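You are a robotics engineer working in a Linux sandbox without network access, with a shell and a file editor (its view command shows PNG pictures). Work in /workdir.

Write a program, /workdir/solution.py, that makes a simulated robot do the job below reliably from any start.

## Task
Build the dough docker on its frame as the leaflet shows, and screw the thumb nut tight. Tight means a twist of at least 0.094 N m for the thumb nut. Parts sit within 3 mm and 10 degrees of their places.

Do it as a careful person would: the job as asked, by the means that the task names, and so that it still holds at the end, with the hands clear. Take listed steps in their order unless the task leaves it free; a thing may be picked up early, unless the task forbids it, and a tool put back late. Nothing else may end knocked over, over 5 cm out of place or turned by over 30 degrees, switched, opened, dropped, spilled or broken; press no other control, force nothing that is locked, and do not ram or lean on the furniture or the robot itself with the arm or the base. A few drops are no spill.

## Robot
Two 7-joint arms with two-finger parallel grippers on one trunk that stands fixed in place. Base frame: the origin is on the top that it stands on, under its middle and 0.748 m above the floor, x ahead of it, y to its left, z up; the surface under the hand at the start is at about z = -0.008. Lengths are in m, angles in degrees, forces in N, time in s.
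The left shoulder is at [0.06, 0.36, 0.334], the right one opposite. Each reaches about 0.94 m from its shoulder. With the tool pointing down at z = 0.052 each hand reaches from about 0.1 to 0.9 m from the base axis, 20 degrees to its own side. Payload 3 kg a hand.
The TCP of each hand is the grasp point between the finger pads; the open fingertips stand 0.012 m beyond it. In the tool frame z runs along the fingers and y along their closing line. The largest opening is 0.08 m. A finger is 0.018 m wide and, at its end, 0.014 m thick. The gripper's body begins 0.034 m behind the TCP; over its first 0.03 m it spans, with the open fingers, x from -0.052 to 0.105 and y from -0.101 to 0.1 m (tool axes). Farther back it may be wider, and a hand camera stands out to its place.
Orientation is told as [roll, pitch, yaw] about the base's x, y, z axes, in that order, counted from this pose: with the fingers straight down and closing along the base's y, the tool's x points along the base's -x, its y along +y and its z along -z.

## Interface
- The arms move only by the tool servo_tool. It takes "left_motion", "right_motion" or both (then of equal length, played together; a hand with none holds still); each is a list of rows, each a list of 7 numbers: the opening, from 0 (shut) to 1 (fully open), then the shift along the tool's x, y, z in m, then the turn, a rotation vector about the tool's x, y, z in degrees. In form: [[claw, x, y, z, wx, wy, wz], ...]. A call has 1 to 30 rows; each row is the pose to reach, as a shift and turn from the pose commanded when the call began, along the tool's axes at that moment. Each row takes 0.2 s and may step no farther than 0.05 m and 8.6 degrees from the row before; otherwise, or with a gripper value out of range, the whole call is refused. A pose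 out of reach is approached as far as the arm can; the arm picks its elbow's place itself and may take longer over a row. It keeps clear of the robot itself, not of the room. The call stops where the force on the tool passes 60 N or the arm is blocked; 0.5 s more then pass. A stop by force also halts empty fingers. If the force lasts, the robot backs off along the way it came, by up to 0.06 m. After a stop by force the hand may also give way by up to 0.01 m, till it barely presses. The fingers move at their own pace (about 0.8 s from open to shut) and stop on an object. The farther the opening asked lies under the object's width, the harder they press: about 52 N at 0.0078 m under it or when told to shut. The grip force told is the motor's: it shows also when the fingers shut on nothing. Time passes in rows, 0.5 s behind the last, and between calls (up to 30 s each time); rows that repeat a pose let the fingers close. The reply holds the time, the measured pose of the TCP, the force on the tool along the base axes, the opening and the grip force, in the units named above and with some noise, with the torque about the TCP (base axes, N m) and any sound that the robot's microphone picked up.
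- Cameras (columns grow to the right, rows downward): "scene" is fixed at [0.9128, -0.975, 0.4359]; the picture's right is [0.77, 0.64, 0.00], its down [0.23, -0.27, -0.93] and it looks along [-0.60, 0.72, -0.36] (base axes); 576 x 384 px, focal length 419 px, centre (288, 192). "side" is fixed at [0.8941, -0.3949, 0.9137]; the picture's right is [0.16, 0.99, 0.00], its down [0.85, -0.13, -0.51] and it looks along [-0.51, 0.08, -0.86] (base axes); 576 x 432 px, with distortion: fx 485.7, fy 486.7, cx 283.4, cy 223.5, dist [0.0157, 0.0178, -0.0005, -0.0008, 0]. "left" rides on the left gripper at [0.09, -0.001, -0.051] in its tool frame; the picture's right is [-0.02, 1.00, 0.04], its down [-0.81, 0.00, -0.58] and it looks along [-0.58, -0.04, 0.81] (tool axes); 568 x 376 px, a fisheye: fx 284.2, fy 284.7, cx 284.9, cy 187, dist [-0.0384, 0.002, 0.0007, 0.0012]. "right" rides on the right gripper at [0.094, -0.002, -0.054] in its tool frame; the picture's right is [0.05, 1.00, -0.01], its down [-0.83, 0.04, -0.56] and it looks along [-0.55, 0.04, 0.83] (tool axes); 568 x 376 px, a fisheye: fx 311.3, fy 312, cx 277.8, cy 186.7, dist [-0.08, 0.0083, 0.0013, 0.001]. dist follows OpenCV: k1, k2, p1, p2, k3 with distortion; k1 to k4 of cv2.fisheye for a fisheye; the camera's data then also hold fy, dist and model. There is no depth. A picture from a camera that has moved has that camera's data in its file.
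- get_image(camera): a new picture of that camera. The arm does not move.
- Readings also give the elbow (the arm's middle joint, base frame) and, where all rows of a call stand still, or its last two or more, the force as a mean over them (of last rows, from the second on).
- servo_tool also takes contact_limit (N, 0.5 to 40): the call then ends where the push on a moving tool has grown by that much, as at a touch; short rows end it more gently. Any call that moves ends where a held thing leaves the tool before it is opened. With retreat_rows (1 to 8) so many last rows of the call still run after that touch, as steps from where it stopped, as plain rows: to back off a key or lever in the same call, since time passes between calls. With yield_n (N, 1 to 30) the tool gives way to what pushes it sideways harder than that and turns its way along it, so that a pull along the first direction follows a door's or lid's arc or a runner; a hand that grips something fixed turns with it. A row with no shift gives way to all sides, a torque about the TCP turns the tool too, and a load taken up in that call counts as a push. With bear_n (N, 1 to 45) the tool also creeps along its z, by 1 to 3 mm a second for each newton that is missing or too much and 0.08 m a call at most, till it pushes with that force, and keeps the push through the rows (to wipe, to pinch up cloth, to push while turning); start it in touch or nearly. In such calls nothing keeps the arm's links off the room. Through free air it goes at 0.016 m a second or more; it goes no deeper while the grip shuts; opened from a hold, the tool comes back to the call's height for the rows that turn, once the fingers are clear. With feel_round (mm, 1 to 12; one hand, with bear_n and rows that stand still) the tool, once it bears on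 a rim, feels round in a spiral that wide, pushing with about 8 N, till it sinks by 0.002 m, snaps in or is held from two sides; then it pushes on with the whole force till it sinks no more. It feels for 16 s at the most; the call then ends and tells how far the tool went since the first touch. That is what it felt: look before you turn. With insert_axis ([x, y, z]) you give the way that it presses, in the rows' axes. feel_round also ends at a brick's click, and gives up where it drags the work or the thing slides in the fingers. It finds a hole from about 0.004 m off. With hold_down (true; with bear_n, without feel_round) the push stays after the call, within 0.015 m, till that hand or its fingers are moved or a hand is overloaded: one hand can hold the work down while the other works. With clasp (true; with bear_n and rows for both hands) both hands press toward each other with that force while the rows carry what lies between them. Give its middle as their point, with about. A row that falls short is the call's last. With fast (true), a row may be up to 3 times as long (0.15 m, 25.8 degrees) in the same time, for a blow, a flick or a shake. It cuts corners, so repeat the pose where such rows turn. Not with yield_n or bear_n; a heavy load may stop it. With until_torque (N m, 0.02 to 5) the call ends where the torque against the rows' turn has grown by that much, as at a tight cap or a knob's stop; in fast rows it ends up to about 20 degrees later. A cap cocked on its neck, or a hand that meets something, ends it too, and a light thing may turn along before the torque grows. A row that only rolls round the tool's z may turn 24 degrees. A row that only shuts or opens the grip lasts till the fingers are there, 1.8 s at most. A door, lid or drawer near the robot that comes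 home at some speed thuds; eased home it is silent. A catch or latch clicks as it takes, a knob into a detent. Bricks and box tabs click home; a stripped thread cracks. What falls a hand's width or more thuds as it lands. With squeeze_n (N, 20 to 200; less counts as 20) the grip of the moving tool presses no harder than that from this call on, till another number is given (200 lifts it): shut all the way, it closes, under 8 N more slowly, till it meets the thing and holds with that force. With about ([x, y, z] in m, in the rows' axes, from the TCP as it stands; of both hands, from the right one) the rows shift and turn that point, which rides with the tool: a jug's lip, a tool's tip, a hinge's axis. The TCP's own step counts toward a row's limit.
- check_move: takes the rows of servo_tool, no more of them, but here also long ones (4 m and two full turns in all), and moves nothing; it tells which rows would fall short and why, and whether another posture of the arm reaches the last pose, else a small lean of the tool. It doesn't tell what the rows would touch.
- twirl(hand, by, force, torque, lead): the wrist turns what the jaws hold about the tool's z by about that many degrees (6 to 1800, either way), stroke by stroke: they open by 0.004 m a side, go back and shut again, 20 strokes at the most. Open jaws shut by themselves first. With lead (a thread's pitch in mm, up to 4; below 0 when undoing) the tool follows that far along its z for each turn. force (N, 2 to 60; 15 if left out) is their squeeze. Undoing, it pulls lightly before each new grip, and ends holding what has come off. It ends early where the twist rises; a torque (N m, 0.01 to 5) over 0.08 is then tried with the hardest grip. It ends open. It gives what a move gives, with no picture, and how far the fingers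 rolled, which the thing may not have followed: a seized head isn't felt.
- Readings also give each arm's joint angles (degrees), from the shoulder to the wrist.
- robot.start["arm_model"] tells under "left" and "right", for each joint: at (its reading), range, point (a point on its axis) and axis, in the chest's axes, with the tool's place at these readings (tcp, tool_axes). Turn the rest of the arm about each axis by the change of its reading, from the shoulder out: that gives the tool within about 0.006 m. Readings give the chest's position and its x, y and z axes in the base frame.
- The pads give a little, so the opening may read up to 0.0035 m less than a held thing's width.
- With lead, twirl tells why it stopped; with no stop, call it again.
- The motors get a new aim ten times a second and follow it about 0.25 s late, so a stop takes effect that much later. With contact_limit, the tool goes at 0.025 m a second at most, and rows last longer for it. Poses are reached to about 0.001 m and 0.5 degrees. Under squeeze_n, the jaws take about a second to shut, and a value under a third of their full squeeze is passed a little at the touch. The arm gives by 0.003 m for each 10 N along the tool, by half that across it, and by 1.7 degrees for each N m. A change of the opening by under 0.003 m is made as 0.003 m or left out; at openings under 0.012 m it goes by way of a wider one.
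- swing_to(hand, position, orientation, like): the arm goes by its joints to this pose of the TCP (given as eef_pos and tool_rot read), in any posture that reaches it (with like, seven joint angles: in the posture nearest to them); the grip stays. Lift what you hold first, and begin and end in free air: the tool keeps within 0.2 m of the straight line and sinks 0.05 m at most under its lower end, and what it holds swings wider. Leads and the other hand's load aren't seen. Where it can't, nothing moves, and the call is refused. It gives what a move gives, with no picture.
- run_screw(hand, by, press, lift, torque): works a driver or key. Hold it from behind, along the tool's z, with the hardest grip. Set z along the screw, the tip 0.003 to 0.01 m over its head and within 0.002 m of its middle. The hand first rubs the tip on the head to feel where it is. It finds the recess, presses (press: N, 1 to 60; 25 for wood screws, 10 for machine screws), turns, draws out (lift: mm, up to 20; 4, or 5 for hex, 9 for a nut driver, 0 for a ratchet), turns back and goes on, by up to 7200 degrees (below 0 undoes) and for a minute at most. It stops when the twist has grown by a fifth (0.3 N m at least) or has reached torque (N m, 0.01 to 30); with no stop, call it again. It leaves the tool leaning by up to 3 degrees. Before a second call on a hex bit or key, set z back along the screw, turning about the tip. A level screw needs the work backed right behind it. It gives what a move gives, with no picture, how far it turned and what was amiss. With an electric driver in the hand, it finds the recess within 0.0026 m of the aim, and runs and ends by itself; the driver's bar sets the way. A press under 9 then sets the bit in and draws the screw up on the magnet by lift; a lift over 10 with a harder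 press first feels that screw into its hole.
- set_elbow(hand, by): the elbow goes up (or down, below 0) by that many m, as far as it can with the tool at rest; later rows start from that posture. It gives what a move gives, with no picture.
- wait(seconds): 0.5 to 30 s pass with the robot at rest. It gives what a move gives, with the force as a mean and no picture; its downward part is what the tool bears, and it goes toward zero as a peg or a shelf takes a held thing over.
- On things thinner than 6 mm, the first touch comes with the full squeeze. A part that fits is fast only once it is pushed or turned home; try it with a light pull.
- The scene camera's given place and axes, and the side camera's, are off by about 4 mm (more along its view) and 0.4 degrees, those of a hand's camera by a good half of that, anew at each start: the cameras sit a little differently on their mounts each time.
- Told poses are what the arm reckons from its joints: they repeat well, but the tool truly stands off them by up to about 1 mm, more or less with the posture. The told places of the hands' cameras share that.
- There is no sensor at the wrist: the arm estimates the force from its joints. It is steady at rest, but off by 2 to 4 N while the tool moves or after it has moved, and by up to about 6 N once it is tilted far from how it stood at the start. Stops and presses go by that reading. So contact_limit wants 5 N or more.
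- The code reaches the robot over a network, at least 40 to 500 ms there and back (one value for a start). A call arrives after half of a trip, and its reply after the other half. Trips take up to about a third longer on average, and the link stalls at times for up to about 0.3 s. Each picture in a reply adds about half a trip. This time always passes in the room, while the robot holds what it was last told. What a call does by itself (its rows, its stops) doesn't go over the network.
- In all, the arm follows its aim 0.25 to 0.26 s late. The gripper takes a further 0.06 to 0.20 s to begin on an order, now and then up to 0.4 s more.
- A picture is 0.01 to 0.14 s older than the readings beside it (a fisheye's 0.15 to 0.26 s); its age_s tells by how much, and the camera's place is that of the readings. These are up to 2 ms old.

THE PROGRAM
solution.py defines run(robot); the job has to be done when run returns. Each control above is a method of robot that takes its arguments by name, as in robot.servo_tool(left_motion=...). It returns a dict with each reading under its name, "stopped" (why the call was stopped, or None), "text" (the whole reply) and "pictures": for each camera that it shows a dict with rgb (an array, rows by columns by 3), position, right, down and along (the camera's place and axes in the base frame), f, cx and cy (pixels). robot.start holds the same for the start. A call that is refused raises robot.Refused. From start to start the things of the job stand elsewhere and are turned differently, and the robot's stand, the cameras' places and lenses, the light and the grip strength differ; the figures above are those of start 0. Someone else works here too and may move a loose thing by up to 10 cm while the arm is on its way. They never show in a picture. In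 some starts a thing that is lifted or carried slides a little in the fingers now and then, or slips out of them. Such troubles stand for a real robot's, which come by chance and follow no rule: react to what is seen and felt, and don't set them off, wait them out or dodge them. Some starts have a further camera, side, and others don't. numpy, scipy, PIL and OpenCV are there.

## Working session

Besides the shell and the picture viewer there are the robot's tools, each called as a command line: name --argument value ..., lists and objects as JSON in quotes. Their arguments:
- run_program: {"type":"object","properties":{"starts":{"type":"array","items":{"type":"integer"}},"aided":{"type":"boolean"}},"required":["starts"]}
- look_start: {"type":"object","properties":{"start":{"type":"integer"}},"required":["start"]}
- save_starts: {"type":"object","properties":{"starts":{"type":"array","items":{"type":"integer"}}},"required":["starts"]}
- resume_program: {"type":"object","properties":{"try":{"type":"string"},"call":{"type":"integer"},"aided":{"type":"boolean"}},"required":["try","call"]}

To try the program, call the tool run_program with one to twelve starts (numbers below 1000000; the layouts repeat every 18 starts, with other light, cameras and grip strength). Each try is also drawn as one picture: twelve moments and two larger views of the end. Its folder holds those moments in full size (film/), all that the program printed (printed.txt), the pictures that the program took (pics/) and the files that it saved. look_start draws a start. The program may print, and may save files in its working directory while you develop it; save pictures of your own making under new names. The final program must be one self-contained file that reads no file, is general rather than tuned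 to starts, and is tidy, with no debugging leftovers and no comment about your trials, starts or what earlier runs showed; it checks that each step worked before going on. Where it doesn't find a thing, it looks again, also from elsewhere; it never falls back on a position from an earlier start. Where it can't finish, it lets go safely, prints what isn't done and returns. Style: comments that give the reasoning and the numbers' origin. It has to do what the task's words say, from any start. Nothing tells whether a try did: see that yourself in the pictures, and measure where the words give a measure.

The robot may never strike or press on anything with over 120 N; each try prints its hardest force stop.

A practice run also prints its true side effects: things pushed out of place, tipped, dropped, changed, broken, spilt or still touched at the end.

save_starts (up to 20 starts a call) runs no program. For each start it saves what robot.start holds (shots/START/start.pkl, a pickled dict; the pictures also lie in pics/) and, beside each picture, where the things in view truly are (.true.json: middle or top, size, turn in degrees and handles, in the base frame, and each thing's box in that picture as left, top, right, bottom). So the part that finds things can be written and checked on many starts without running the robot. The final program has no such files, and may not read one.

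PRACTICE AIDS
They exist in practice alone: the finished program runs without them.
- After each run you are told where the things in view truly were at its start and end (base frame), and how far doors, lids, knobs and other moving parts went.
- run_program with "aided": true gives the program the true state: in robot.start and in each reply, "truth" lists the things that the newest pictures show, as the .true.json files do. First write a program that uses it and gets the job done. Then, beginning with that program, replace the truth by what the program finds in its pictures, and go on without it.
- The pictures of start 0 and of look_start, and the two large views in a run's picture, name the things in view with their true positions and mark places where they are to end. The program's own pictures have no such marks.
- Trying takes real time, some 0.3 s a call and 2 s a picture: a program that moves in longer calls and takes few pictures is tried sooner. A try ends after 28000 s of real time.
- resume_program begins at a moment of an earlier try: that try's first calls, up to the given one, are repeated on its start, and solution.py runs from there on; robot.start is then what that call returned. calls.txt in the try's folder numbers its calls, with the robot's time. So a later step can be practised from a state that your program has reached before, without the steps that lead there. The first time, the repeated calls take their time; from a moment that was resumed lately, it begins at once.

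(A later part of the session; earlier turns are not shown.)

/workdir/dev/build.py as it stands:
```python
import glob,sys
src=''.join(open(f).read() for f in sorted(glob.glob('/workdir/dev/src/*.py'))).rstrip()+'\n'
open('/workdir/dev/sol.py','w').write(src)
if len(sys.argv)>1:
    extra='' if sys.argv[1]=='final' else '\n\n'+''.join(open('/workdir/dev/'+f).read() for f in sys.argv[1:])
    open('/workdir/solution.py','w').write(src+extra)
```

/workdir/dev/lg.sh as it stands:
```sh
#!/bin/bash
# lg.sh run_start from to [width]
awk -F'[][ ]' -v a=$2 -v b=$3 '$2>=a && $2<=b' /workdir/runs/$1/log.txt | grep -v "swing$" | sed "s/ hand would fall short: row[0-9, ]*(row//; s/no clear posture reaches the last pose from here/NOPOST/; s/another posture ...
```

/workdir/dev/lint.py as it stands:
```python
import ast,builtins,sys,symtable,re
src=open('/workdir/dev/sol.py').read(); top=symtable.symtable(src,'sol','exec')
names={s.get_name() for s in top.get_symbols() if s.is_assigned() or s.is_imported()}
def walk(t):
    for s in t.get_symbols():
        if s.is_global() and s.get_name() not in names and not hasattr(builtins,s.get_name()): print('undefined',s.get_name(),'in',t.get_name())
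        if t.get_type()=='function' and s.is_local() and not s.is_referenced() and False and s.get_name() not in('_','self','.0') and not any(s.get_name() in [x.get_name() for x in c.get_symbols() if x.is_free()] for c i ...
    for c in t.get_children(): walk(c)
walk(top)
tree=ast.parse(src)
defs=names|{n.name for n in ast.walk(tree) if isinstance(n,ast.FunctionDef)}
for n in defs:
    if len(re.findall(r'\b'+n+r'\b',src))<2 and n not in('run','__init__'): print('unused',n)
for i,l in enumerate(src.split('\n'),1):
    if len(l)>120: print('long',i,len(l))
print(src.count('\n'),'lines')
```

```bash
cd /workdir/dev; cat src/60_arm.py src/70_room.py
```

```text
# ---------------------------------------------------------------------------
# The arms. A pose is [x, y, z, yaw, pitch]; its yaw is not wrapped, so that it
# also tells how far the wrist is wound.
# ---------------------------------------------------------------------------

FULL_OPENING = 0.08
FINGERTIP, FINGER_HALF_WIDTH = 0.0124, 0.009
# From the arm model: the wrist's middle lies behind the grasp point and beside the tool's axis.
WRIST_BACK, WRIST_ASIDE, UPPER_ARM, FOREARM = 0.207, 0.088, 0.3266, 0.3928
CRANKS = (-14.6, 12.1, 0.0)     # the links' own axes, against the lines from joint to joint


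def pose_at(place, yaw, pitch=0.0):
    return np.array([*place[:3], yaw, pitch], float)


def raised(pose, by):
    return pose_at(pose[:3] + by * UP, *pose[3:])


def shifted(pose, by):
    """The pose, moved along its own tool axes."""
    return pose_at(pose[:3] + tool_axes(*pose[3:]) @ by, *pose[3:])


def steps_between(poses, length, angle):
    """Poses along the lines from one pose to the next, no farther apart than this."""
    steps = []
    for a, b in zip(poses, poses[1:]):
        count = max(np.linalg.norm(b[:3] - a[:3]) / length, np.linalg.norm(b[3:] - a[3:]) / angle, 1)
        steps.extend(np.linspace(a, b, int(np.ceil(count)) + 1)[1:])
    return np.array(steps)


class Arm:
    """One arm with its hand and camera."""

    def __init__(self, robot, side):
        self.robot, self.side = robot, side
        model = robot.start["arm_model"][side]
        self.shoulder = np.add(robot.start["chest position"], model["point"][0])
        self.sense = np.sign(model["axis"][0][2])       # one arm counts its turning joints the other way
        # The last joint turns against the first. This is its middle, as a yaw from the arm's own bearing.
        self.unwound = -self.sense * np.mean(model["range"][6])
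        self.opening = FULL_OPENING     # as asked; self.width is as measured
        self.offset = None              # of the camera
        self.trim = np.zeros(3)         # what the axle has shown that camera to be off by
        self.parked = False
        self.by_wall = False            # whether its elbow could get as far as the wall
        self.note(robot.start)
        self.resync()
        camera = View(robot.start["pictures"][side])
        self.mount = (camera.position - self.tcp) @ self.tool, camera.axes @ self.tool

    def note(self, reply):
        self.tcp = np.array(reply[self.side + "_eef_pos"], float)
        self.angles = np.array(reply[self.side + "_tool_rot"][::-1], float)
        self.tool = tool_axes(*self.angles)
        self.force = np.array(reply[self.side + "_force"], float)
        self.width = reply[self.side + "_grip_width"]
        self.joints = reply[self.side + "_joint angles"]
        self.stopped = reply.get("stopped")
        return reply

    def resync(self):
        """Rows count from the pose last commanded, which no reading gives: take the measured one for it."""
        wound = bearing(self.tcp - self.shoulder) - self.sense * self.joints[6]
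        self.pose = pose_at(self.tcp, wound + wrap(self.angles[0] - wound), self.angles[1])
        self.aimed_axes = self.tool

    def easy_yaw(self, place):
        """The yaw that leaves the wrist in the middle of its range at this place."""
        return bearing(place[..., :3] - self.shoulder) + self.unwound

    def within(self, place, least, most):
        """The nearest place at that height whose level distance from the shoulder lies between these."""
        reach = np.clip(level_distance(place, self.shoulder), least, most)
        return at_height(self.shoulder + reach * heading(bearing(place[:3] - self.shoulder)), place[2])

    def posture(self, poses):
        """Where the wrist and the elbow stand at these poses, with the elbow up."""
        along = tool_axes(poses[:, 3], poses[:, 4])[:, :, 2]
        behind = poses[:, :3] - WRIST_BACK * along
        inward = heading(bearing(self.shoulder - behind))
        wrist = behind + WRIST_ASIDE * unit(inward - np.sum(inward * along, 1, keepdims=True) * along)
        line = wrist - self.shoulder
        length = np.linalg.norm(line, axis=1, keepdims=True)
        ahead = np.clip((length ** 2 + UPPER_ARM ** 2 - FOREARM ** 2) / (2 * length), -UPPER_ARM, UPPER_ARM)
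        upward = unit(UP - line * line[:, 2:] / length ** 2)
        return wrist, self.shoulder + ahead * unit(line) + np.sqrt(UPPER_ARM ** 2 - ahead ** 2) * upward

    def bends(self, poses):
        """The angles of joints 2, 4 and 6 in that posture, and the bearing of the arm."""
        wrist, elbow = self.posture(poses)
        outward = bearing(wrist - self.shoulder)
        links = np.array([elbow - self.shoulder, wrist - elbow, tool_axes(poses[:, 3], poses[:, 4])[:, :, 2]])
        slopes = np.degrees(np.arctan2(np.sum(links * heading(outward), -1), links[..., 2])).T + CRANKS
        return wrap(np.diff(slopes, prepend=0.0) - 60) + 60, outward

    def forearm(self, poses):
        """For each pose, the forearm and the wrist as balls: their centres and radii.

        They grow toward the elbow, which may have drifted by some 6 cm. The wrist's motor bulges
        out toward the other arm, and swings about the tool's axis when the arm is tightly folded.
        """
        radii = np.array([*np.linspace(0.12, 0.06, 6), 0.06, 0.06, 0.06, 0.06, 0.06])
        for pose, wrist, elbow, fold in zip(poses, *self.posture(poses), self.bends(poses)[0][:, 1]):
            along = tool_axes(*pose[3:])[:, 2]
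            behind = pose[:3] - WRIST_BACK * along
            bulge = wrist + 0.085 * self.sense * unit(np.cross(along, wrist - behind))
            swings = np.interp(fold, (160, 172), (10, 40)) * np.outer([-1, 0, 1], along)
            yield np.vstack([np.linspace(elbow, wrist, 6), (wrist + behind) / 2, 0.7 * bulge + 0.3 * elbow,
                             behind + turn_by(swings) @ (bulge - behind)]), radii

    def may_reach(self, poses):
        """A quick test by the joints' ranges; can_follow has the last word.
        A tightly folded arm throws its elbow about, which will not do beside the wall."""
        _, elbow, wrist = self.bends(poses)[0].T
        return ((elbow > 43) & (elbow < (153 if self.by_wall else 180)) & (wrist > -20)
                & (np.abs(poses[:, 3] - self.easy_yaw(poses)) < 145))

    def cramped(self):
        """Whether the arm is folded nearly to its stop, or has its elbow thrown out sideways."""
        return self.joints[3] > 166 or abs(self.joints[2]) > 60

    def rows(self, poses):
        rows, turn = [], np.zeros(3)
        for pose in poses:
            nearest = Rotation.from_matrix(self.aimed_axes.T @ tool_axes(*pose[3:])).as_rotvec(degrees=True)
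            # Past half a turn, the short way round would wind the wrist the wrong way.
            turn = min((nearest, nearest - 360 * unit(nearest)), key=lambda way: np.linalg.norm(way - turn))
            shift = self.aimed_axes.T @ (pose[:3] - self.pose[:3])
            rows.append([float(value) for value in (self.opening / FULL_OPENING, *shift, *turn)])
        return {self.side + "_motion": rows}

    def can_follow(self, poses):
        """Whether the robot says that the arm gets through these poses, clear of itself."""
        steps = steps_between([self.pose, *poses], 0.12, 45)
        steps = steps[np.linspace(0, len(steps) - 1, min(len(steps), 30)).round().astype(int)]
        return "every row is in reach" in self.robot.check_move(**self.rows(steps))["text"]

    def move(self, *poses, step=0.045, **options):
        """Go through these poses. True if the hand got there without being stopped."""
        steps = steps_between([self.pose, *poses, poses[-1]], step, 8.0)
        for batch in np.array_split(steps, -(-len(steps) // 21)):       # 21 rows stay under half a turn
            self.note(self.robot.servo_tool(**self.rows(batch), **options))
            self.pose, self.aimed_axes = batch[-1], tool_axes(*batch[-1, 3:])
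            short = (np.linalg.norm(self.tcp - self.pose[:3]) > 0.006
                     or np.linalg.norm(self.tool - self.aimed_axes) > 0.08)
            if self.stopped or short:
                self.resync()
                return False
        return True

    def straighten(self):
        """With the hand upright and at rest, bring the elbow back to where posture() has it.
        Rows let the upper arm twist, which would take the elbow sideways into the room."""
        if abs(self.joints[2]) < (8 if self.by_wall else 15):
            return
        ((shoulder, elbow, wrist),), (outward,) = self.bends(self.pose[None])
        like = [self.sense * outward, shoulder, 0, elbow, 0, wrist, self.sense * (outward - self.pose[3])]
        with suppress(self.robot.Refused):
            self.note(self.robot.swing_to(hand=self.side, position=self.pose[:3].tolist(),
                                          orientation=[0, 0, float(wrap(self.pose[3]))],
                                          like=[float(angle) for angle in like]))
            self.resync()

    def set_fingers(self, opening, **options):
        """Open or shut the fingers with the hand at rest."""
        self.opening = float(np.clip(opening, 0.0, FULL_OPENING))
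        return self.note(self.robot.servo_tool(**self.rows([self.pose] * 3), **options))

    def picture(self):
        """A picture with the hand's place and axes. These follow from the camera's, which are
        newer than the last move's readings: the hand settles by another half millimetre."""
        time.sleep(0.35)    # a picture is up to 0.26 s older than the place that is told with it
        picture = self.robot.get_image(camera=self.side)["pictures"][self.side]
        self.tool = np.transpose([picture[axis] for axis in ("right", "down", "along")]) @ self.mount[1]
        self.tcp = picture["position"] - self.tool @ self.mount[0]
        return picture, self.tcp, self.tool

    def look(self):
        return hand_view(*self.picture(), self.width, self.offset)


# ---------------------------------------------------------------------------
# Keeping clear of the room. The robot avoids only itself, so the hand, wrist
# and forearm are tested here against all that the cameras have found.
# ---------------------------------------------------------------------------

# The right hand as boxes in the tool frame (measured in the fixed cameras' pictures); the left is its mirror.
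HAND_BOXES = np.array([
    [(-0.022, -0.103, -0.100), (0.022, 0.103, -0.034)],     # palm
    [(-0.053, -0.023, -0.076), (-0.020, 0.023, -0.037)],    # the box on its back
    [(0.072, -0.020, -0.080), (0.110, 0.020, -0.050)],      # camera
    [(0.078, -0.020, -0.050), (0.102, 0.020, -0.041)],      # its lowest edge
    [(-0.036, -0.020, -0.100), (0.085, 0.020, -0.062)],     # its bracket
    [(-0.034, -0.090, -0.140), (0.034, 0.000, -0.100)],     # the bulge on the arm's last link
    [(-0.012, 0.000, -0.130), (0.012, 0.103, -0.100)],      # the plug opposite
    [(-0.044, -0.044, -0.290), (0.044, 0.044, -0.100)]])    # that link
HOVER = 0.06        # back from a grip; from here the hand's camera looks straight at the part
CARRY = 0.235       # over the table: a held part passes the tallest axle by 3 cm
ROOMY = 0.01        # to spare under way, where that can be had
LEANS = (-25, -19, -13, -7, 0, 8, 15, 22, 29, 36, 43)       # any farther, camera or box would meet the table


class Room:
    """All that is known of the bench."""

    def __init__(self, shoulders):
        self.shoulders = shoulders
        self.table_z = -0.005   # till it is measured: the robot stands within about 1 cm of the top
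        self.frame = self.leaflet = self.wall = None
        self.loose = []         # parts on the table
        self.stacked = []       # kinds on the axle; the nut counts once it is tight
        self.nut_on = False

    def stack_top(self):
        return self.table_z + self.frame.scale * (COLLAR_TOP + sum(kind.height for kind in self.stacked))

    def set_table(self, z):
        self.table_z = z
        for place in [self.frame.foot] + [part.place for part in self.loose]:
            place[2] = z

    def fixtures(self):
        """All but the table and the loose parts, as groups of balls: (centres, radius).
        The radii include a margin for how well each thing's place is known."""
        groups = [(filled((0, 0, 0), (0, 0, 0.09), 0.015), 0.052),          # the mast between the arms
                  (filled((-0.04, 0, 0.11), (0.04, 0, 0.11), 0.02), 0.04),
                  (np.linspace((0, 0, 0.12), (-0.06, 0, 0.6), 25), 0.03)]
        for shoulder in self.shoulders:     # each arm's plate, and its column, from which the robot keeps 2 cm
            foot = at_height(shoulder, self.table_z)
            groups += [(foot + filled((-0.15, -0.09, 0.005), (0.094, 0.09, 0.005), 0.014), 0.011),
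                       (foot + filled((-0.06, 0, 0.03), (0, 0, 0.09), 0.03), 0.09),
                       (filled(foot + 0.12 * UP, shoulder, 0.03), 0.09)]
        k = self.frame.scale
        rod = filled((0, 0, COLLAR_TOP), (0, 0, AXLE_TOP), 0.006)
        kit = [(filled((first + 0.003, 0.003 - half, top - 0.003),          # the stand's plate and rim
                       (STAND_TO - 0.003, half - 0.003, top - 0.003), 0.0055), 0.004)
               for first, half, top in ((STAND_FROM, STAND_HALF_WIDTH, STAND_HEIGHT),
                                        (RIM_FROM, RIM_HALF_WIDTH, RIM_HEIGHT))]
        kit += [(filled((0.151, -0.015, 0.03), (0.163, 0.015, 0.097), 0.008), 0.008),         # the cradle
                (filled((0.058, 0, 0.03), (0.058, 0, HANDLE_HEIGHT), 0.006), 0.012),          # the fork
                (filled((0.066, 0, HANDLE_HEIGHT), (HANDLE_TO - 0.007, 0, HANDLE_HEIGHT), 0.006), 0.015),
                (rod, 0.008), (rod[-1:], 0.021 if self.nut_on else 0.01)]                     # the axle
        kit += [(point + 0.019 * heading(np.arange(0, 360, 20)), 0.01) for point in rod
                if self.table_z + k * point[2] < self.stack_top() - 0.001]
        groups += [(placed(k * centres, self.frame.foot, self.frame.yaw), radius) for centres, radius in kit]
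        foot, facing, width = self.leaflet
        up, across = filled((0, -0.5), (1, 0.5), 0.04).T
        card = np.stack([-LEAFLET_DEPTH * up, across, LEAFLET_HEIGHT * up], 1)
        flap = np.stack([-1.25 * LEAFLET_DEPTH * up, across, 0 * up], 1)
        groups.append((placed(width * np.vstack([card, flap]), foot, facing), 0.012))
        wall = filled((0, -0.9, 0), (0, 0.9, 1.0), 0.05)
        duct = filled((0.05, -0.9, 0.19), (0.05, 0.9, 0.28), 0.045)
        groups.append((placed(np.vstack([wall, duct]), *self.wall), 0.04))
        return groups

    def obstacles(self, without=None):
        """The centres and radii of all those balls, and of such round every loose part but one."""
        rims = [(part.place + self.frame.scale * (part.kind.radius * heading(np.arange(0, 360, 20))
                                                  + part.kind.height * UP), 0.001)
                for part in self.loose if part is not without]
        groups = self.fixtures() + rims
        return (np.vstack([centres for centres, _ in groups]),
                np.hstack([np.full(len(centres), radius) for centres, radius in groups]))

    def note_parts(self, views):
        """Bring the list of loose parts up to date with these pictures."""
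        for centres, radius in self.fixtures():
            for view in views:
                view.hide_balls(centres, radius)
        cameras = np.array([view.position[:2] for view in views])
        seen = find_parts(views, self.table_z, self.frame.scale,
                          np.maximum(cameras.min(0) - 0.5, BENCH_LOW), np.minimum(cameras.max(0) + 0.5, BENCH_HIGH))
        unseen = list(self.loose)
        pairs = [(level_distance(part.place, new.place), part, new) for part in unseen for new in seen]
        for distance, part, new in sorted(pairs, key=lambda pair: pair[0]):
            if part.kind is new.kind and distance < part.kind.radius + 0.012 and part in unseen and new in seen:
                part.place = new.place
                unseen.remove(part)
                seen.remove(new)
        for part in unseen:     # it is gone if bare wood shows in its place
            if wood_share(views, self.table_z, part.place + part.kind.height / 2 * UP, part.kind.face) > 0.85:
                self.loose.remove(part)
        self.loose += seen


def clearance(obstacles, arm, poses, opening, loaded=False):
    """For each pose, the least room between the arm and an obstacle (15 mm at most)."""
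    points = np.vstack([obstacles[0], arm.shoulder * [1, -1, 1]])      # and the other arm's shoulder
    margins = np.append(obstacles[1], 0.16)
    inner = opening / 2
    fingers = np.array([[(-0.009, inner, -0.006), (0.009, inner + 0.015, FINGERTIP)],
                        [(-0.011, inner, -0.034), (0.011, inner + 0.029, -0.006)]])
    load = np.array([[(-inner, -inner / 2, 0), (inner, inner / 2, FINGERTIP)]])
    boxes = np.vstack([HAND_BOXES * [1, arm.sense, 1], fingers, fingers * [1, -1, 1], load[:int(loaded)]])
    middles, halves = boxes.mean(1), np.abs(boxes[:, 1] - boxes[:, 0]) / 2
    result = []
    for pose, axes, (balls, radii) in zip(poses, tool_axes(poses[:, 3], poses[:, 4]), arm.forearm(poses)):
        room = (cdist(balls, points) - radii[:, None] - margins).min()
        local = (points - pose[:3]) @ axes
        near = (np.abs(local - [0.03, 0, -0.14]) - margins[:, None] < [0.1, 0.12, 0.17]).all(1)
        outside = np.abs(local[near, None] - middles) - halves
        gaps = np.linalg.norm(np.maximum(outside, 0), axis=2) + np.minimum(outside.max(2), 0)
        result.append((gaps.min(1) - margins[near]).min(initial=min(room, 0.015)))
    return np.array(result)


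def routes(room, arm, goal, without=None):
    """Ways to a pose that keep clear of the room: straight if it is near, else up, across and down."""
    obstacles = room.obstacles(without)

    def margin(way):
        """The least room along a way. What an end lacks is excused near that end."""
        poses = steps_between([way[0], *way], 0.015, 8.0)
        in_reach = arm.may_reach(poses)
        if not in_reach[in_reach.argmax():].all():      # it may begin at the end of a joint's range
            return -np.inf
        spare = clearance(obstacles, arm, poses, max(arm.width, arm.opening), arm.opening == 0)
        gain = 0.002 * np.arange(-1, len(poses) - 1)
        excused = np.minimum(min(spare[0], 0) + gain, gain[::-1] if way[-1] is goal else np.inf)
        return spare[spare < excused].min(initial=ROOMY)

    def ways_up(pose, z):
        """Ways to an upright pose at this height: straight up if the arm can, or slanting off to any side."""
        over = arm.within(at_height(pose, max(z, pose[2])), 0.30, 0.76)
        yaw = np.clip(pose[3], arm.easy_yaw(over) - 144, arm.easy_yaw(over) + 144)
        yield [pose, pose_at(over, yaw)]
        for far, side in lattice([0.04, 0.1, 0.16], np.arange(0, 360, 45)):
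            top = pose_at(over + far * heading(side), yaw)
            yield [pose, top]
            yield [pose, pose_at(pose[:3] + far * heading(side) + 0.02 * UP, *pose[3:]), top]
            yield [pose, pose_at(top, *pose[3:]), top]

    def roomiest(ways):
        best, most = None, -0.001
        for way in ways:
            if (spare := margin(way)) >= ROOMY:
                return way
            if spare > most:
                best, most = way, spare
        return best

    def round_the_shoulder(a, b, wider):
        ends = np.array([a, b])[:, :3]
        reach = np.linspace(*level_distance(ends, arm.shoulder), 5) + wider * np.array([0, 1, 1, 1, 0])
        poses = np.linspace(a, b, 5)
        poses[:, :2] = (arm.shoulder + reach[:, None] * heading(np.linspace(*bearing(ends - arm.shoulder), 5)))[:, :2]
        return poses

    if not arm.may_reach(goal[None]):
        return
    near = 0.03 if arm.cramped() else 0.15      # only up high can an arm be straightened
    if (np.linalg.norm(goal[:3] - arm.pose[:3]) < near and abs(goal[3] - arm.pose[3]) < 65
            and margin([arm.pose, goal]) >= ROOMY):
        yield [goal]
    for height in (CARRY, CARRY + 0.1):
        up, down = (roomiest(ways_up(pose, room.table_z + height)) for pose in (arm.pose, goal))
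        if up and down:
            a, b = up[-1], down[-1]
            for across in ([a, b], round_the_shoulder(a, b, 0.0), round_the_shoulder(a, b, -0.08)):
                if margin(across) >= ROOMY / 2:
                    yield [*up[1:], *across[1:-1], *down[::-1]]


def grip_pose(place, yaw, pitch):
    """The pose that grips a part here, with the fingers' lowest corner 1 mm over the table."""
    lean = np.radians(abs(pitch))
    return pose_at(place + (FINGERTIP * np.cos(lean) + FINGER_HALF_WIDTH * np.sin(lean) + 0.001) * UP, yaw, pitch)


def hover_over(grip):
    return shifted(grip, [0, 0, -HOVER])


def opening_for(kind):
    """7 mm to spare at either side of a part."""
    return 2 * kind.radius + 0.014


@dataclass
class Grip:
    arm: Arm
    pose: np.ndarray
    opening: float


def holds_on(room, part, pitch):
    """Ways for the pads to lie on a part: a yaw (give or take 30 degrees), how far
    short of the part's middle they stop, and a cost for being less sure or less usual."""
    if part.spikes is None:     # counted from the frame, to get the yaws that fit best beside it
        shorts = (0.0, 0.003, 0.006) if pitch and part.kind is not DISC else (0.0,)
        return [(room.frame.yaw + turn, short, 3 * (turn % 15 > 0))
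                for turn in (0, 7.5, 15, 22.5) for short in shorts]
    if pitch == 0:              # a pad holds a disc firmly by two of its twelve spikes
        holds = [(15, 0.0, 0)]
    elif abs(pitch) < 20:       # for shifting it one will do
        holds = [(15, 0.0, 0), (0, 0.0, 0), (7.5, 0.0, 4), (-7.5, 0.0, 4)]
    else:                       # this pad is too narrow down there for two, and would wedge in between them
        holds = [(0, 0.0, 0), (15, 0.007, 0), (7.5, 0.0015, 14), (-7.5, 0.0015, 14)]
    return np.add(holds, [part.spikes, 0, 0])


def grip_choices(room, arm, part, pitch):
    """Grips on a part with this lean, whether or not there is room for them, each with a cost.

    The lean is about the fingers' closing line, so the pads stay upright; it lets the hand
    stand away from the handle, the leaflet or the arm's own base. For more room still, the hand
    may stop short of the part's middle, or stand aside and sweep it in with one finger.
    """
    middle = arm.easy_yaw(part.place)
    asides = span((FULL_OPENING - opening_for(part.kind)) / 2, 0.01)
    for first, short, drawback in holds_on(room, part, pitch):
        for yaw, aside in lattice(middle + wrap(first - middle, 30) + span(150, 30), asides):
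            place = part.place + short * np.sign(pitch) * heading(yaw) + aside * heading(yaw + 90)
            cost = (drawback + 500 * abs(aside) + (500 + 20 * abs(pitch)) * short + 0.05 * abs(pitch)
                    + 0.01 * abs(yaw - middle) + 0.015 * abs(yaw - arm.pose[3]))
            yield cost, Grip(arm, grip_pose(place, yaw, pitch), opening_for(part.kind) + 2 * abs(aside))


def best_grips(room, part, choices, least_room=-0.001):
    """Those of the choices for which there is room, the best first. Lack of room and likeness
    to a grip that failed add to the cost, so a choice is only tested once it is the cheapest."""
    obstacles = room.obstacles(part)

    @cache
    def tightness(index):
        grip = choices[index][1]
        way_in = np.linspace(grip.pose, hover_over(grip.pose), 5)
        if not grip.arm.may_reach(way_in).all():
            return np.inf
        for poses in (way_in[:1], way_in):      # most fail at the grip itself
            if (spare := clearance(obstacles, grip.arm, poses, grip.opening).min()) < least_room:
                return np.inf
        _, elbow, wrist = grip.arm.bends(way_in)[0].T
        strain = max(elbow.max() - 170, 0) + max(-15 - wrist.min(), 0)      # near the joints' stops
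        return 2e5 * max(0.011 - spare, 0) ** 2 + 3 * strain

    def doubt(grip):
        return sum(16 if abs(grip.pose[3] - old.pose[3]) < 25 else 4 for old in part.tried
                   if old.arm is grip.arm and abs(grip.pose[4] - old.pose[4]) < 10)

    queue = sorted((cost, index) for index, (cost, _) in enumerate(choices))
    while queue:
        least, index = heapq.heappop(queue)
        cost, grip = choices[index]
        total = cost + tightness(index) + doubt(grip)
        if total <= least:
            yield grip
        elif total < np.inf:
            heapq.heappush(queue, (total, index))
```

```bash
cd /workdir/dev; ./lg.sh 029_start155 75 92 170; cat x_phase.py; cat dbg.py
```

```text
[76 134] reach spiked disc right [ 639.1 -398.4   13.6] [36.4 43. ] aside 0 spare 11.7
[77 134] part [ 639.5 -399.4   -2.6] k 1.033 share 0.65 spiked disc tf [-0.5  1.4 -0.4] tilt 0 dyaw -0.5
[79 137] reach spiked disc right [ 646.1 -396.8   13.6] [21.5 43. ] aside 0 spare 9.8
[80 137] part [ 639.1 -399.3   -2.6] k 1.029 share 0.69 spiked disc tf [-0.1  1.3 -0.4] tilt 0 dyaw -0.5
[85 148]   SHORT False [28.3 11.  32.9] [6.9, 77.8, -11.2, 28.1, -3.5, 115.2, -21.3]
[86 149] PRINT Done: all parts are on the axle, and the thumb nut is tight.
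[90 162]   ELBOW right 0.104 [-26.5, -41.6, -17.2, 110.7, -12.0, 108.9, -28.8]
[92 164] worst elbow (0.108, 21)
[92 164] END real 160 cpu 28 MB 274

_gc = grip_choices; FORCE = {}
def grip_choices(room, arm, part, pitch):
    for c, g in _gc(room, arm, part, pitch):
        if part is FORCE.get('part'):
            if pitch != FORCE['pitch'] or g.opening > opening_for(part.kind) + .001 or arm is not FORCE['arm']: continue
            if part.kind is DISC and part.spikes is not None and abs(wrap(g.pose[3] - part.spikes - FORCE['v'], 30)) > 1: continue
            if part.kind is not DISC and abs(mm(level_distance(g.pose, part.place)) - FORCE['v']) > .5: continue
        yield c, g
def build(s):
    s.survey(.38); arm = s.arms[0]; n = int(os.getcwd().split('start')[-1]) if 'start' in os.getcwd() else 0
    plan = [(DISC, [(p, v) for p in (43, 36, 29, 22, -25) for v in (15, 7.5)] + [(43, -7.5), (-19, 15), (-13, 15), (43, 15)])]
    for kind, combos in plan:
        part = min((p for p in s.room.loose if p.kind is kind), key=lambda p: abs(level_distance(p.place, arm.shoulder) - .55) - level_distance(p.place, s.room.frame.foot + .1 * heading(s.room.frame.yaw)))
        FORCE.clear(); s.pick(part); part = s.set_down()
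        for pitch, v in combos:
            FORCE.update(part=part, pitch=pitch, v=v, arm=arm)
            try:
                s.pick(part); w = arm.width; h = arm.pose; s.go(arm, shifted(h, [0, 0, -.1]), h); view = arm.look()
                t = near_truth(view, kind.name, arm.tcp)
                builtins.print(kind.name[-4:], pitch, v, 'w %.0f %.0f' % (mm(w), mm(arm.width)), t and t['tilt'], t and mm(t['centre'] - (arm.tcp + arm.tool @ s.held.foot + kind.height / 2 * UP)).round())
                part = s.set_down()
            except Retry as e:
                builtins.print(kind.name[-4:], pitch, v, str(e)[:30])
                if s.held:
                    s.let_go(); part = s.choose(kind, s.lookouts())
import os
Builder.build = build
# ---- dev only: logging ----
import pickle, time, traceback, builtins
np.set_printoptions(precision=1, suppress=True, linewidth=200)
LOG = open('log.txt', 'w'); STATE = {'truth': None, 'n': 0, 't': 0, 'calls': 0}
class REC:
    f = open('rec.pkl', 'wb')
    def append(r): pickle.dump(r, REC.f); REC.f.flush()
def log(*a): builtins.print('[%d %.0f]' % (STATE['calls'], STATE['t']), *a, file=LOG, flush=True)
def print(*a):
    if 'again' not in a[0]: builtins.print(*a)
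    log('PRINT', *a)
def mm(v): return np.asarray(v) * 1e3
class Spy:
    def __init__(s, r): s.r = r; s.start = r.start; s.Refused = r.Refused
    def __getattr__(s, name):
        f = getattr(s.r, name)
        def g(**k):
            try: o = f(**k)
            except s.Refused as e: log('  REFUSED', name, str(e)[:300]); STATE['calls'] += 1; raise
            STATE['calls'] += 1; STATE['t'] = o.get('t', STATE['t'])
            if name == 'get_image': STATE['truth'] = o.get('truth')
            if name == 'check_move':
                if 'every row' not in o['text']: log('  check', o['text'][:230].replace('\n', ' '))
            elif name != 'get_image':
                extra = [l for l in o['text'].split('\n') if l and not l.startswith(('left', 'right', 'chest', 't:'))]
                side = k.get('hand') or ('left' if 'left_motion' in k else 'right')
                opts = {a: b for a, b in k.items() if 'motion' not in a}
                sh = np.array([.06, .36 * (1 if side == 'left' else -1), .334]); e = abs((np.array(o[side + '_elbow']) - sh) @ heading(bearing(np.array(o[side + '_eef_pos']) - .207 * tool_axes(*o[side + '_tool_rot'][::-1])[:, 2] - sh) + 90))
                STATE['elbow'] = max(STATE.get('elbow', (0,)), (round(float(e), 3), STATE['calls']))
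                if e > .08: log('  ELBOW', side, round(e, 3), o[side + '_joint angles'])
                if name == 'swing_to' and not o['stopped']: log('  swing' + ('' if abs(o[side + '_joint angles'][2]) < 5 else ' BAD %s %s' % (o[side + '_joint angles'], np.array(k['like']))))
                elif o['stopped'] or name != 'servo_tool' or any('heard' in l for l in extra) or 'bear_n' in k:
                    log(' ', name, opts, mm(o[side + '_eef_pos']), 'F', o[side + '_force'], 'T', o[side + '_ft_torque'], 'w', o[side + '_grip_width'], *([[k for k in o if 'rolled' in k]] if name == 'twirl' else []), 'touch' if 'as much as was asked' in str(o['stopped']) else ' | '.join(extra)[:400])
            if name == 'twirl' and 'fingers rolled' not in o: o['fingers rolled'] = float(o['text'].split('fingers rolled:')[1].split()[0])
            return o
        return g
_View = View.__init__
def _vi(s, picture, tcp=None, tool=None):
    _View(s, picture, tcp, tool); s.picture = picture; s.truth = STATE['truth']; s.opening = s.offset = None; s.call = STATE['calls']
View.__init__ = _vi
_hv = hand_view
def hand_view(picture, tcp, tool, opening, offset):
    v = _hv(picture, tcp, tool, opening, offset); v.opening = opening; v.offset = offset; return v
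def pack(a):
    if isinstance(a, View): return ('VIEW', a.picture, a.tcp, a.tool, a.opening, a.offset, a.truth, a.call)
    if isinstance(a, list): return [pack(b) for b in a]
    if isinstance(a, np.ndarray): return a.copy()
    if isinstance(a, Kind): return ('KIND', a.name)
    if isinstance(a, (Part, Frame, Fit)): return (type(a).__name__, {k: [] if k == 'tried' else pack(v) for k, v in vars(a).items()})
    return a
def near_truth(view, name, place):
    ts = [t for t in view.truth or [] if t['name'] == name]
    return min(ts, key=lambda t: np.linalg.norm(np.array(t['centre']) - place)) if ts else None
def spy_fn(name):
    f = globals()[name]
    def g(*a):
        rec = pack(list(a)); r = f(*a); REC.append((name, rec, pack(r)))
        v = a[0][-1] if isinstance(a[0], list) else a[0]; more = ''
        if name in ('measure_part', 'measure_held', 'measure_stacked', 'measure_nut'):
            kind = a[1].kind if name == 'measure_part' else NUT if name == 'measure_nut' else a[1]; t = near_truth(v, kind.name, r.place + kind.height / 2 * UP); more = kind.name
            if t: more += ' true-fit %s tilt %s' % (mm(at_height(t['centre'], t['foot_top_z'][0]) - r.place), t['tilt']) + (' dyaw %.1f' % wrap(t['yaw'] - bearing(r.axes[:, 0]) + 15 * (name == 'measure_held'), 30) if kind is DISC else '')
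        if name == 'measure_held': more += ' exp %s got %s rot %s' % (mm(a[2]), mm((r.place - v.tcp) @ v.tool), Rotation.from_matrix((v.tool @ TOOL_DOWN).T @ r.axes).as_rotvec(degrees=True))
        if name == 'measure_nut':
            fr = near_truth(v, 'docker frame', r.place); more += ' depth %.1f' % mm(a[1].tip[2] - r.place[2])
            if t and fr: more += ' TRUE depth %.1f yaw %s frame yaw %s tilt %s' % (mm(fr['foot_top_z'][1] - t['foot_top_z'][0]), t['yaw'], fr['yaw'], fr['tilt'])
        if name == 'measure_stacked': more += ' dz %.1f yaw %.1f' % (mm(r.place[2] - a[3]), wrap(bearing(r.axes[:, 0]) - a[2].yaw, 30))
        if name in ('measure_frame', 'measure_tip'):
            t = near_truth(v, 'docker frame', r.place)
            if t:
                k = t['size'][0] / .2105; more = 'true-fit %s k %.3f dyaw %.1f tilt %s' % (mm(at_height(np.array(t['centre']) - heading(t['yaw']) * .0958 * k, t['foot_top_z'][1] - (name == 'measure_frame') * .176 * k) - r.place), k, wrap(t['yaw'] - bearing(r.axes[:, 0])) * (name == 'measure_frame'), t['tilt'])
        log(name[8:], mm(r.place), 'k %.3f share %.2f' % (r.scale, r.share), more)
        return r
    globals()[name] = g
for _n in [n for n in list(globals()) if n.startswith('measure_')]: spy_fn(_n)
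_np = Room.note_parts
def _note(s, views, *a):
    before = list(s.loose); REC.append(('note_parts', pack([views, s.frame, before, s.stacked]), (s.table_z, s.leaflet, s.wall))); r = _np(s, views, *a)
    for p in s.loose:
        if p not in before:
            ts = [t for t in (near_truth(v, p.kind.name, p.place) for v in views) if t]
            e = min([level_distance(t['centre'], p.place) for t in ts], default=9)
            if before or e > .01: log('  new', p.kind.name, mm(p.place[:2]), 'err %.0f' % mm(e))
    for p in before:
        if p not in s.loose: log('  gone', p.kind.name, mm(p.place[:2]))
    if not before: log('  parts', [sum(p.kind is k for p in s.loose) for k in KINDS])
    return r
Room.note_parts = _note
_reach = Builder.reach
def _r(s, part):
    g = _reach(s, part); arm, grip = g.arm, g.pose
    log('reach', part.kind.name, arm.side, mm(grip[:3]), grip[3:], 'aside %.0f spare %.1f' % (mm(g.opening - opening_for(part.kind)) / 2, mm(clearance(s.room.obstacles(part), arm, np.linspace(grip, hover_over(grip), 5), g.opening).min())))
    return g
Builder.reach = _r
_mv = Arm.move
def _m(s, *p, **k):
    r = _mv(s, *p, **k); e = s.tcp - p[-1][:3]
    if not s.stopped and (not r or np.linalg.norm(e) > .004): log('  SHORT', r, mm(e), s.joints)
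    return r
Arm.move = _m
_add = Builder.add
def _a(s, kind):
    log('ADD', len(s.room.stacked), kind.name)
    st = dict(vars(s)); st.pop('robot'); st['overview'] = [pack(v) for v in s.overview]
    rs = [a.robot for a in s.arms]
    for a in s.arms: a.robot = None
    STATES[STATE['calls']] = dumps(st)
    for a, r in zip(s.arms, rs): a.robot = r
    pickle.dump(STATES, open('states.pkl', 'wb'))
    return _add(s, kind)
Builder.add = _a
STATES = {}
import io
class P(pickle.Pickler):
    def persistent_id(s, o):
        if isinstance(o, Kind): return ('K', o.name)
        if isinstance(o, type) and o.__name__ in ('Arm', 'Room', 'Part', 'Frame', 'Hold', 'Fit', 'Grip'): return ('C', o.__name__)
        if isinstance(o, list) and o and isinstance(o[0], tuple) and o[0][0:1] == ('VIEW',): STATES['overview'] = o; return ('O', '')
def dumps(o):
    b = io.BytesIO(); P(b).dump(o); return b.getvalue()
_run = run
def run(robot):
    t0 = time.time()
    try: _run(Spy(robot))
    except Exception: log(traceback.format_exc()); raise
    finally:
        log('worst elbow', STATE.get('elbow')); log('END real %.0f cpu %.0f MB %d' % (time.time() - t0, time.process_time(), __import__('resource').getrusage(0).ru_maxrss / 1024))
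_lu = Builder.line_up
def _l(s):
    m = _lu(s); STATE['meeting'] = m; a = s.held.arm; log('over', mm((a.tcp - m[:3]) @ a.tool)); return m
Builder.line_up = _l
```

```bash
cd /workdir/dev; rm -rf src_bak4; cp -r src src_bak4; python3 build.py dbg.py; python3 lint.py; du -sh /workdir/runs; df -h /workdir | tail -1
```

```text
1678 lines
5.1G	/workdir/runs
/dev/vda        252G  6.8G   75G   9% /
```

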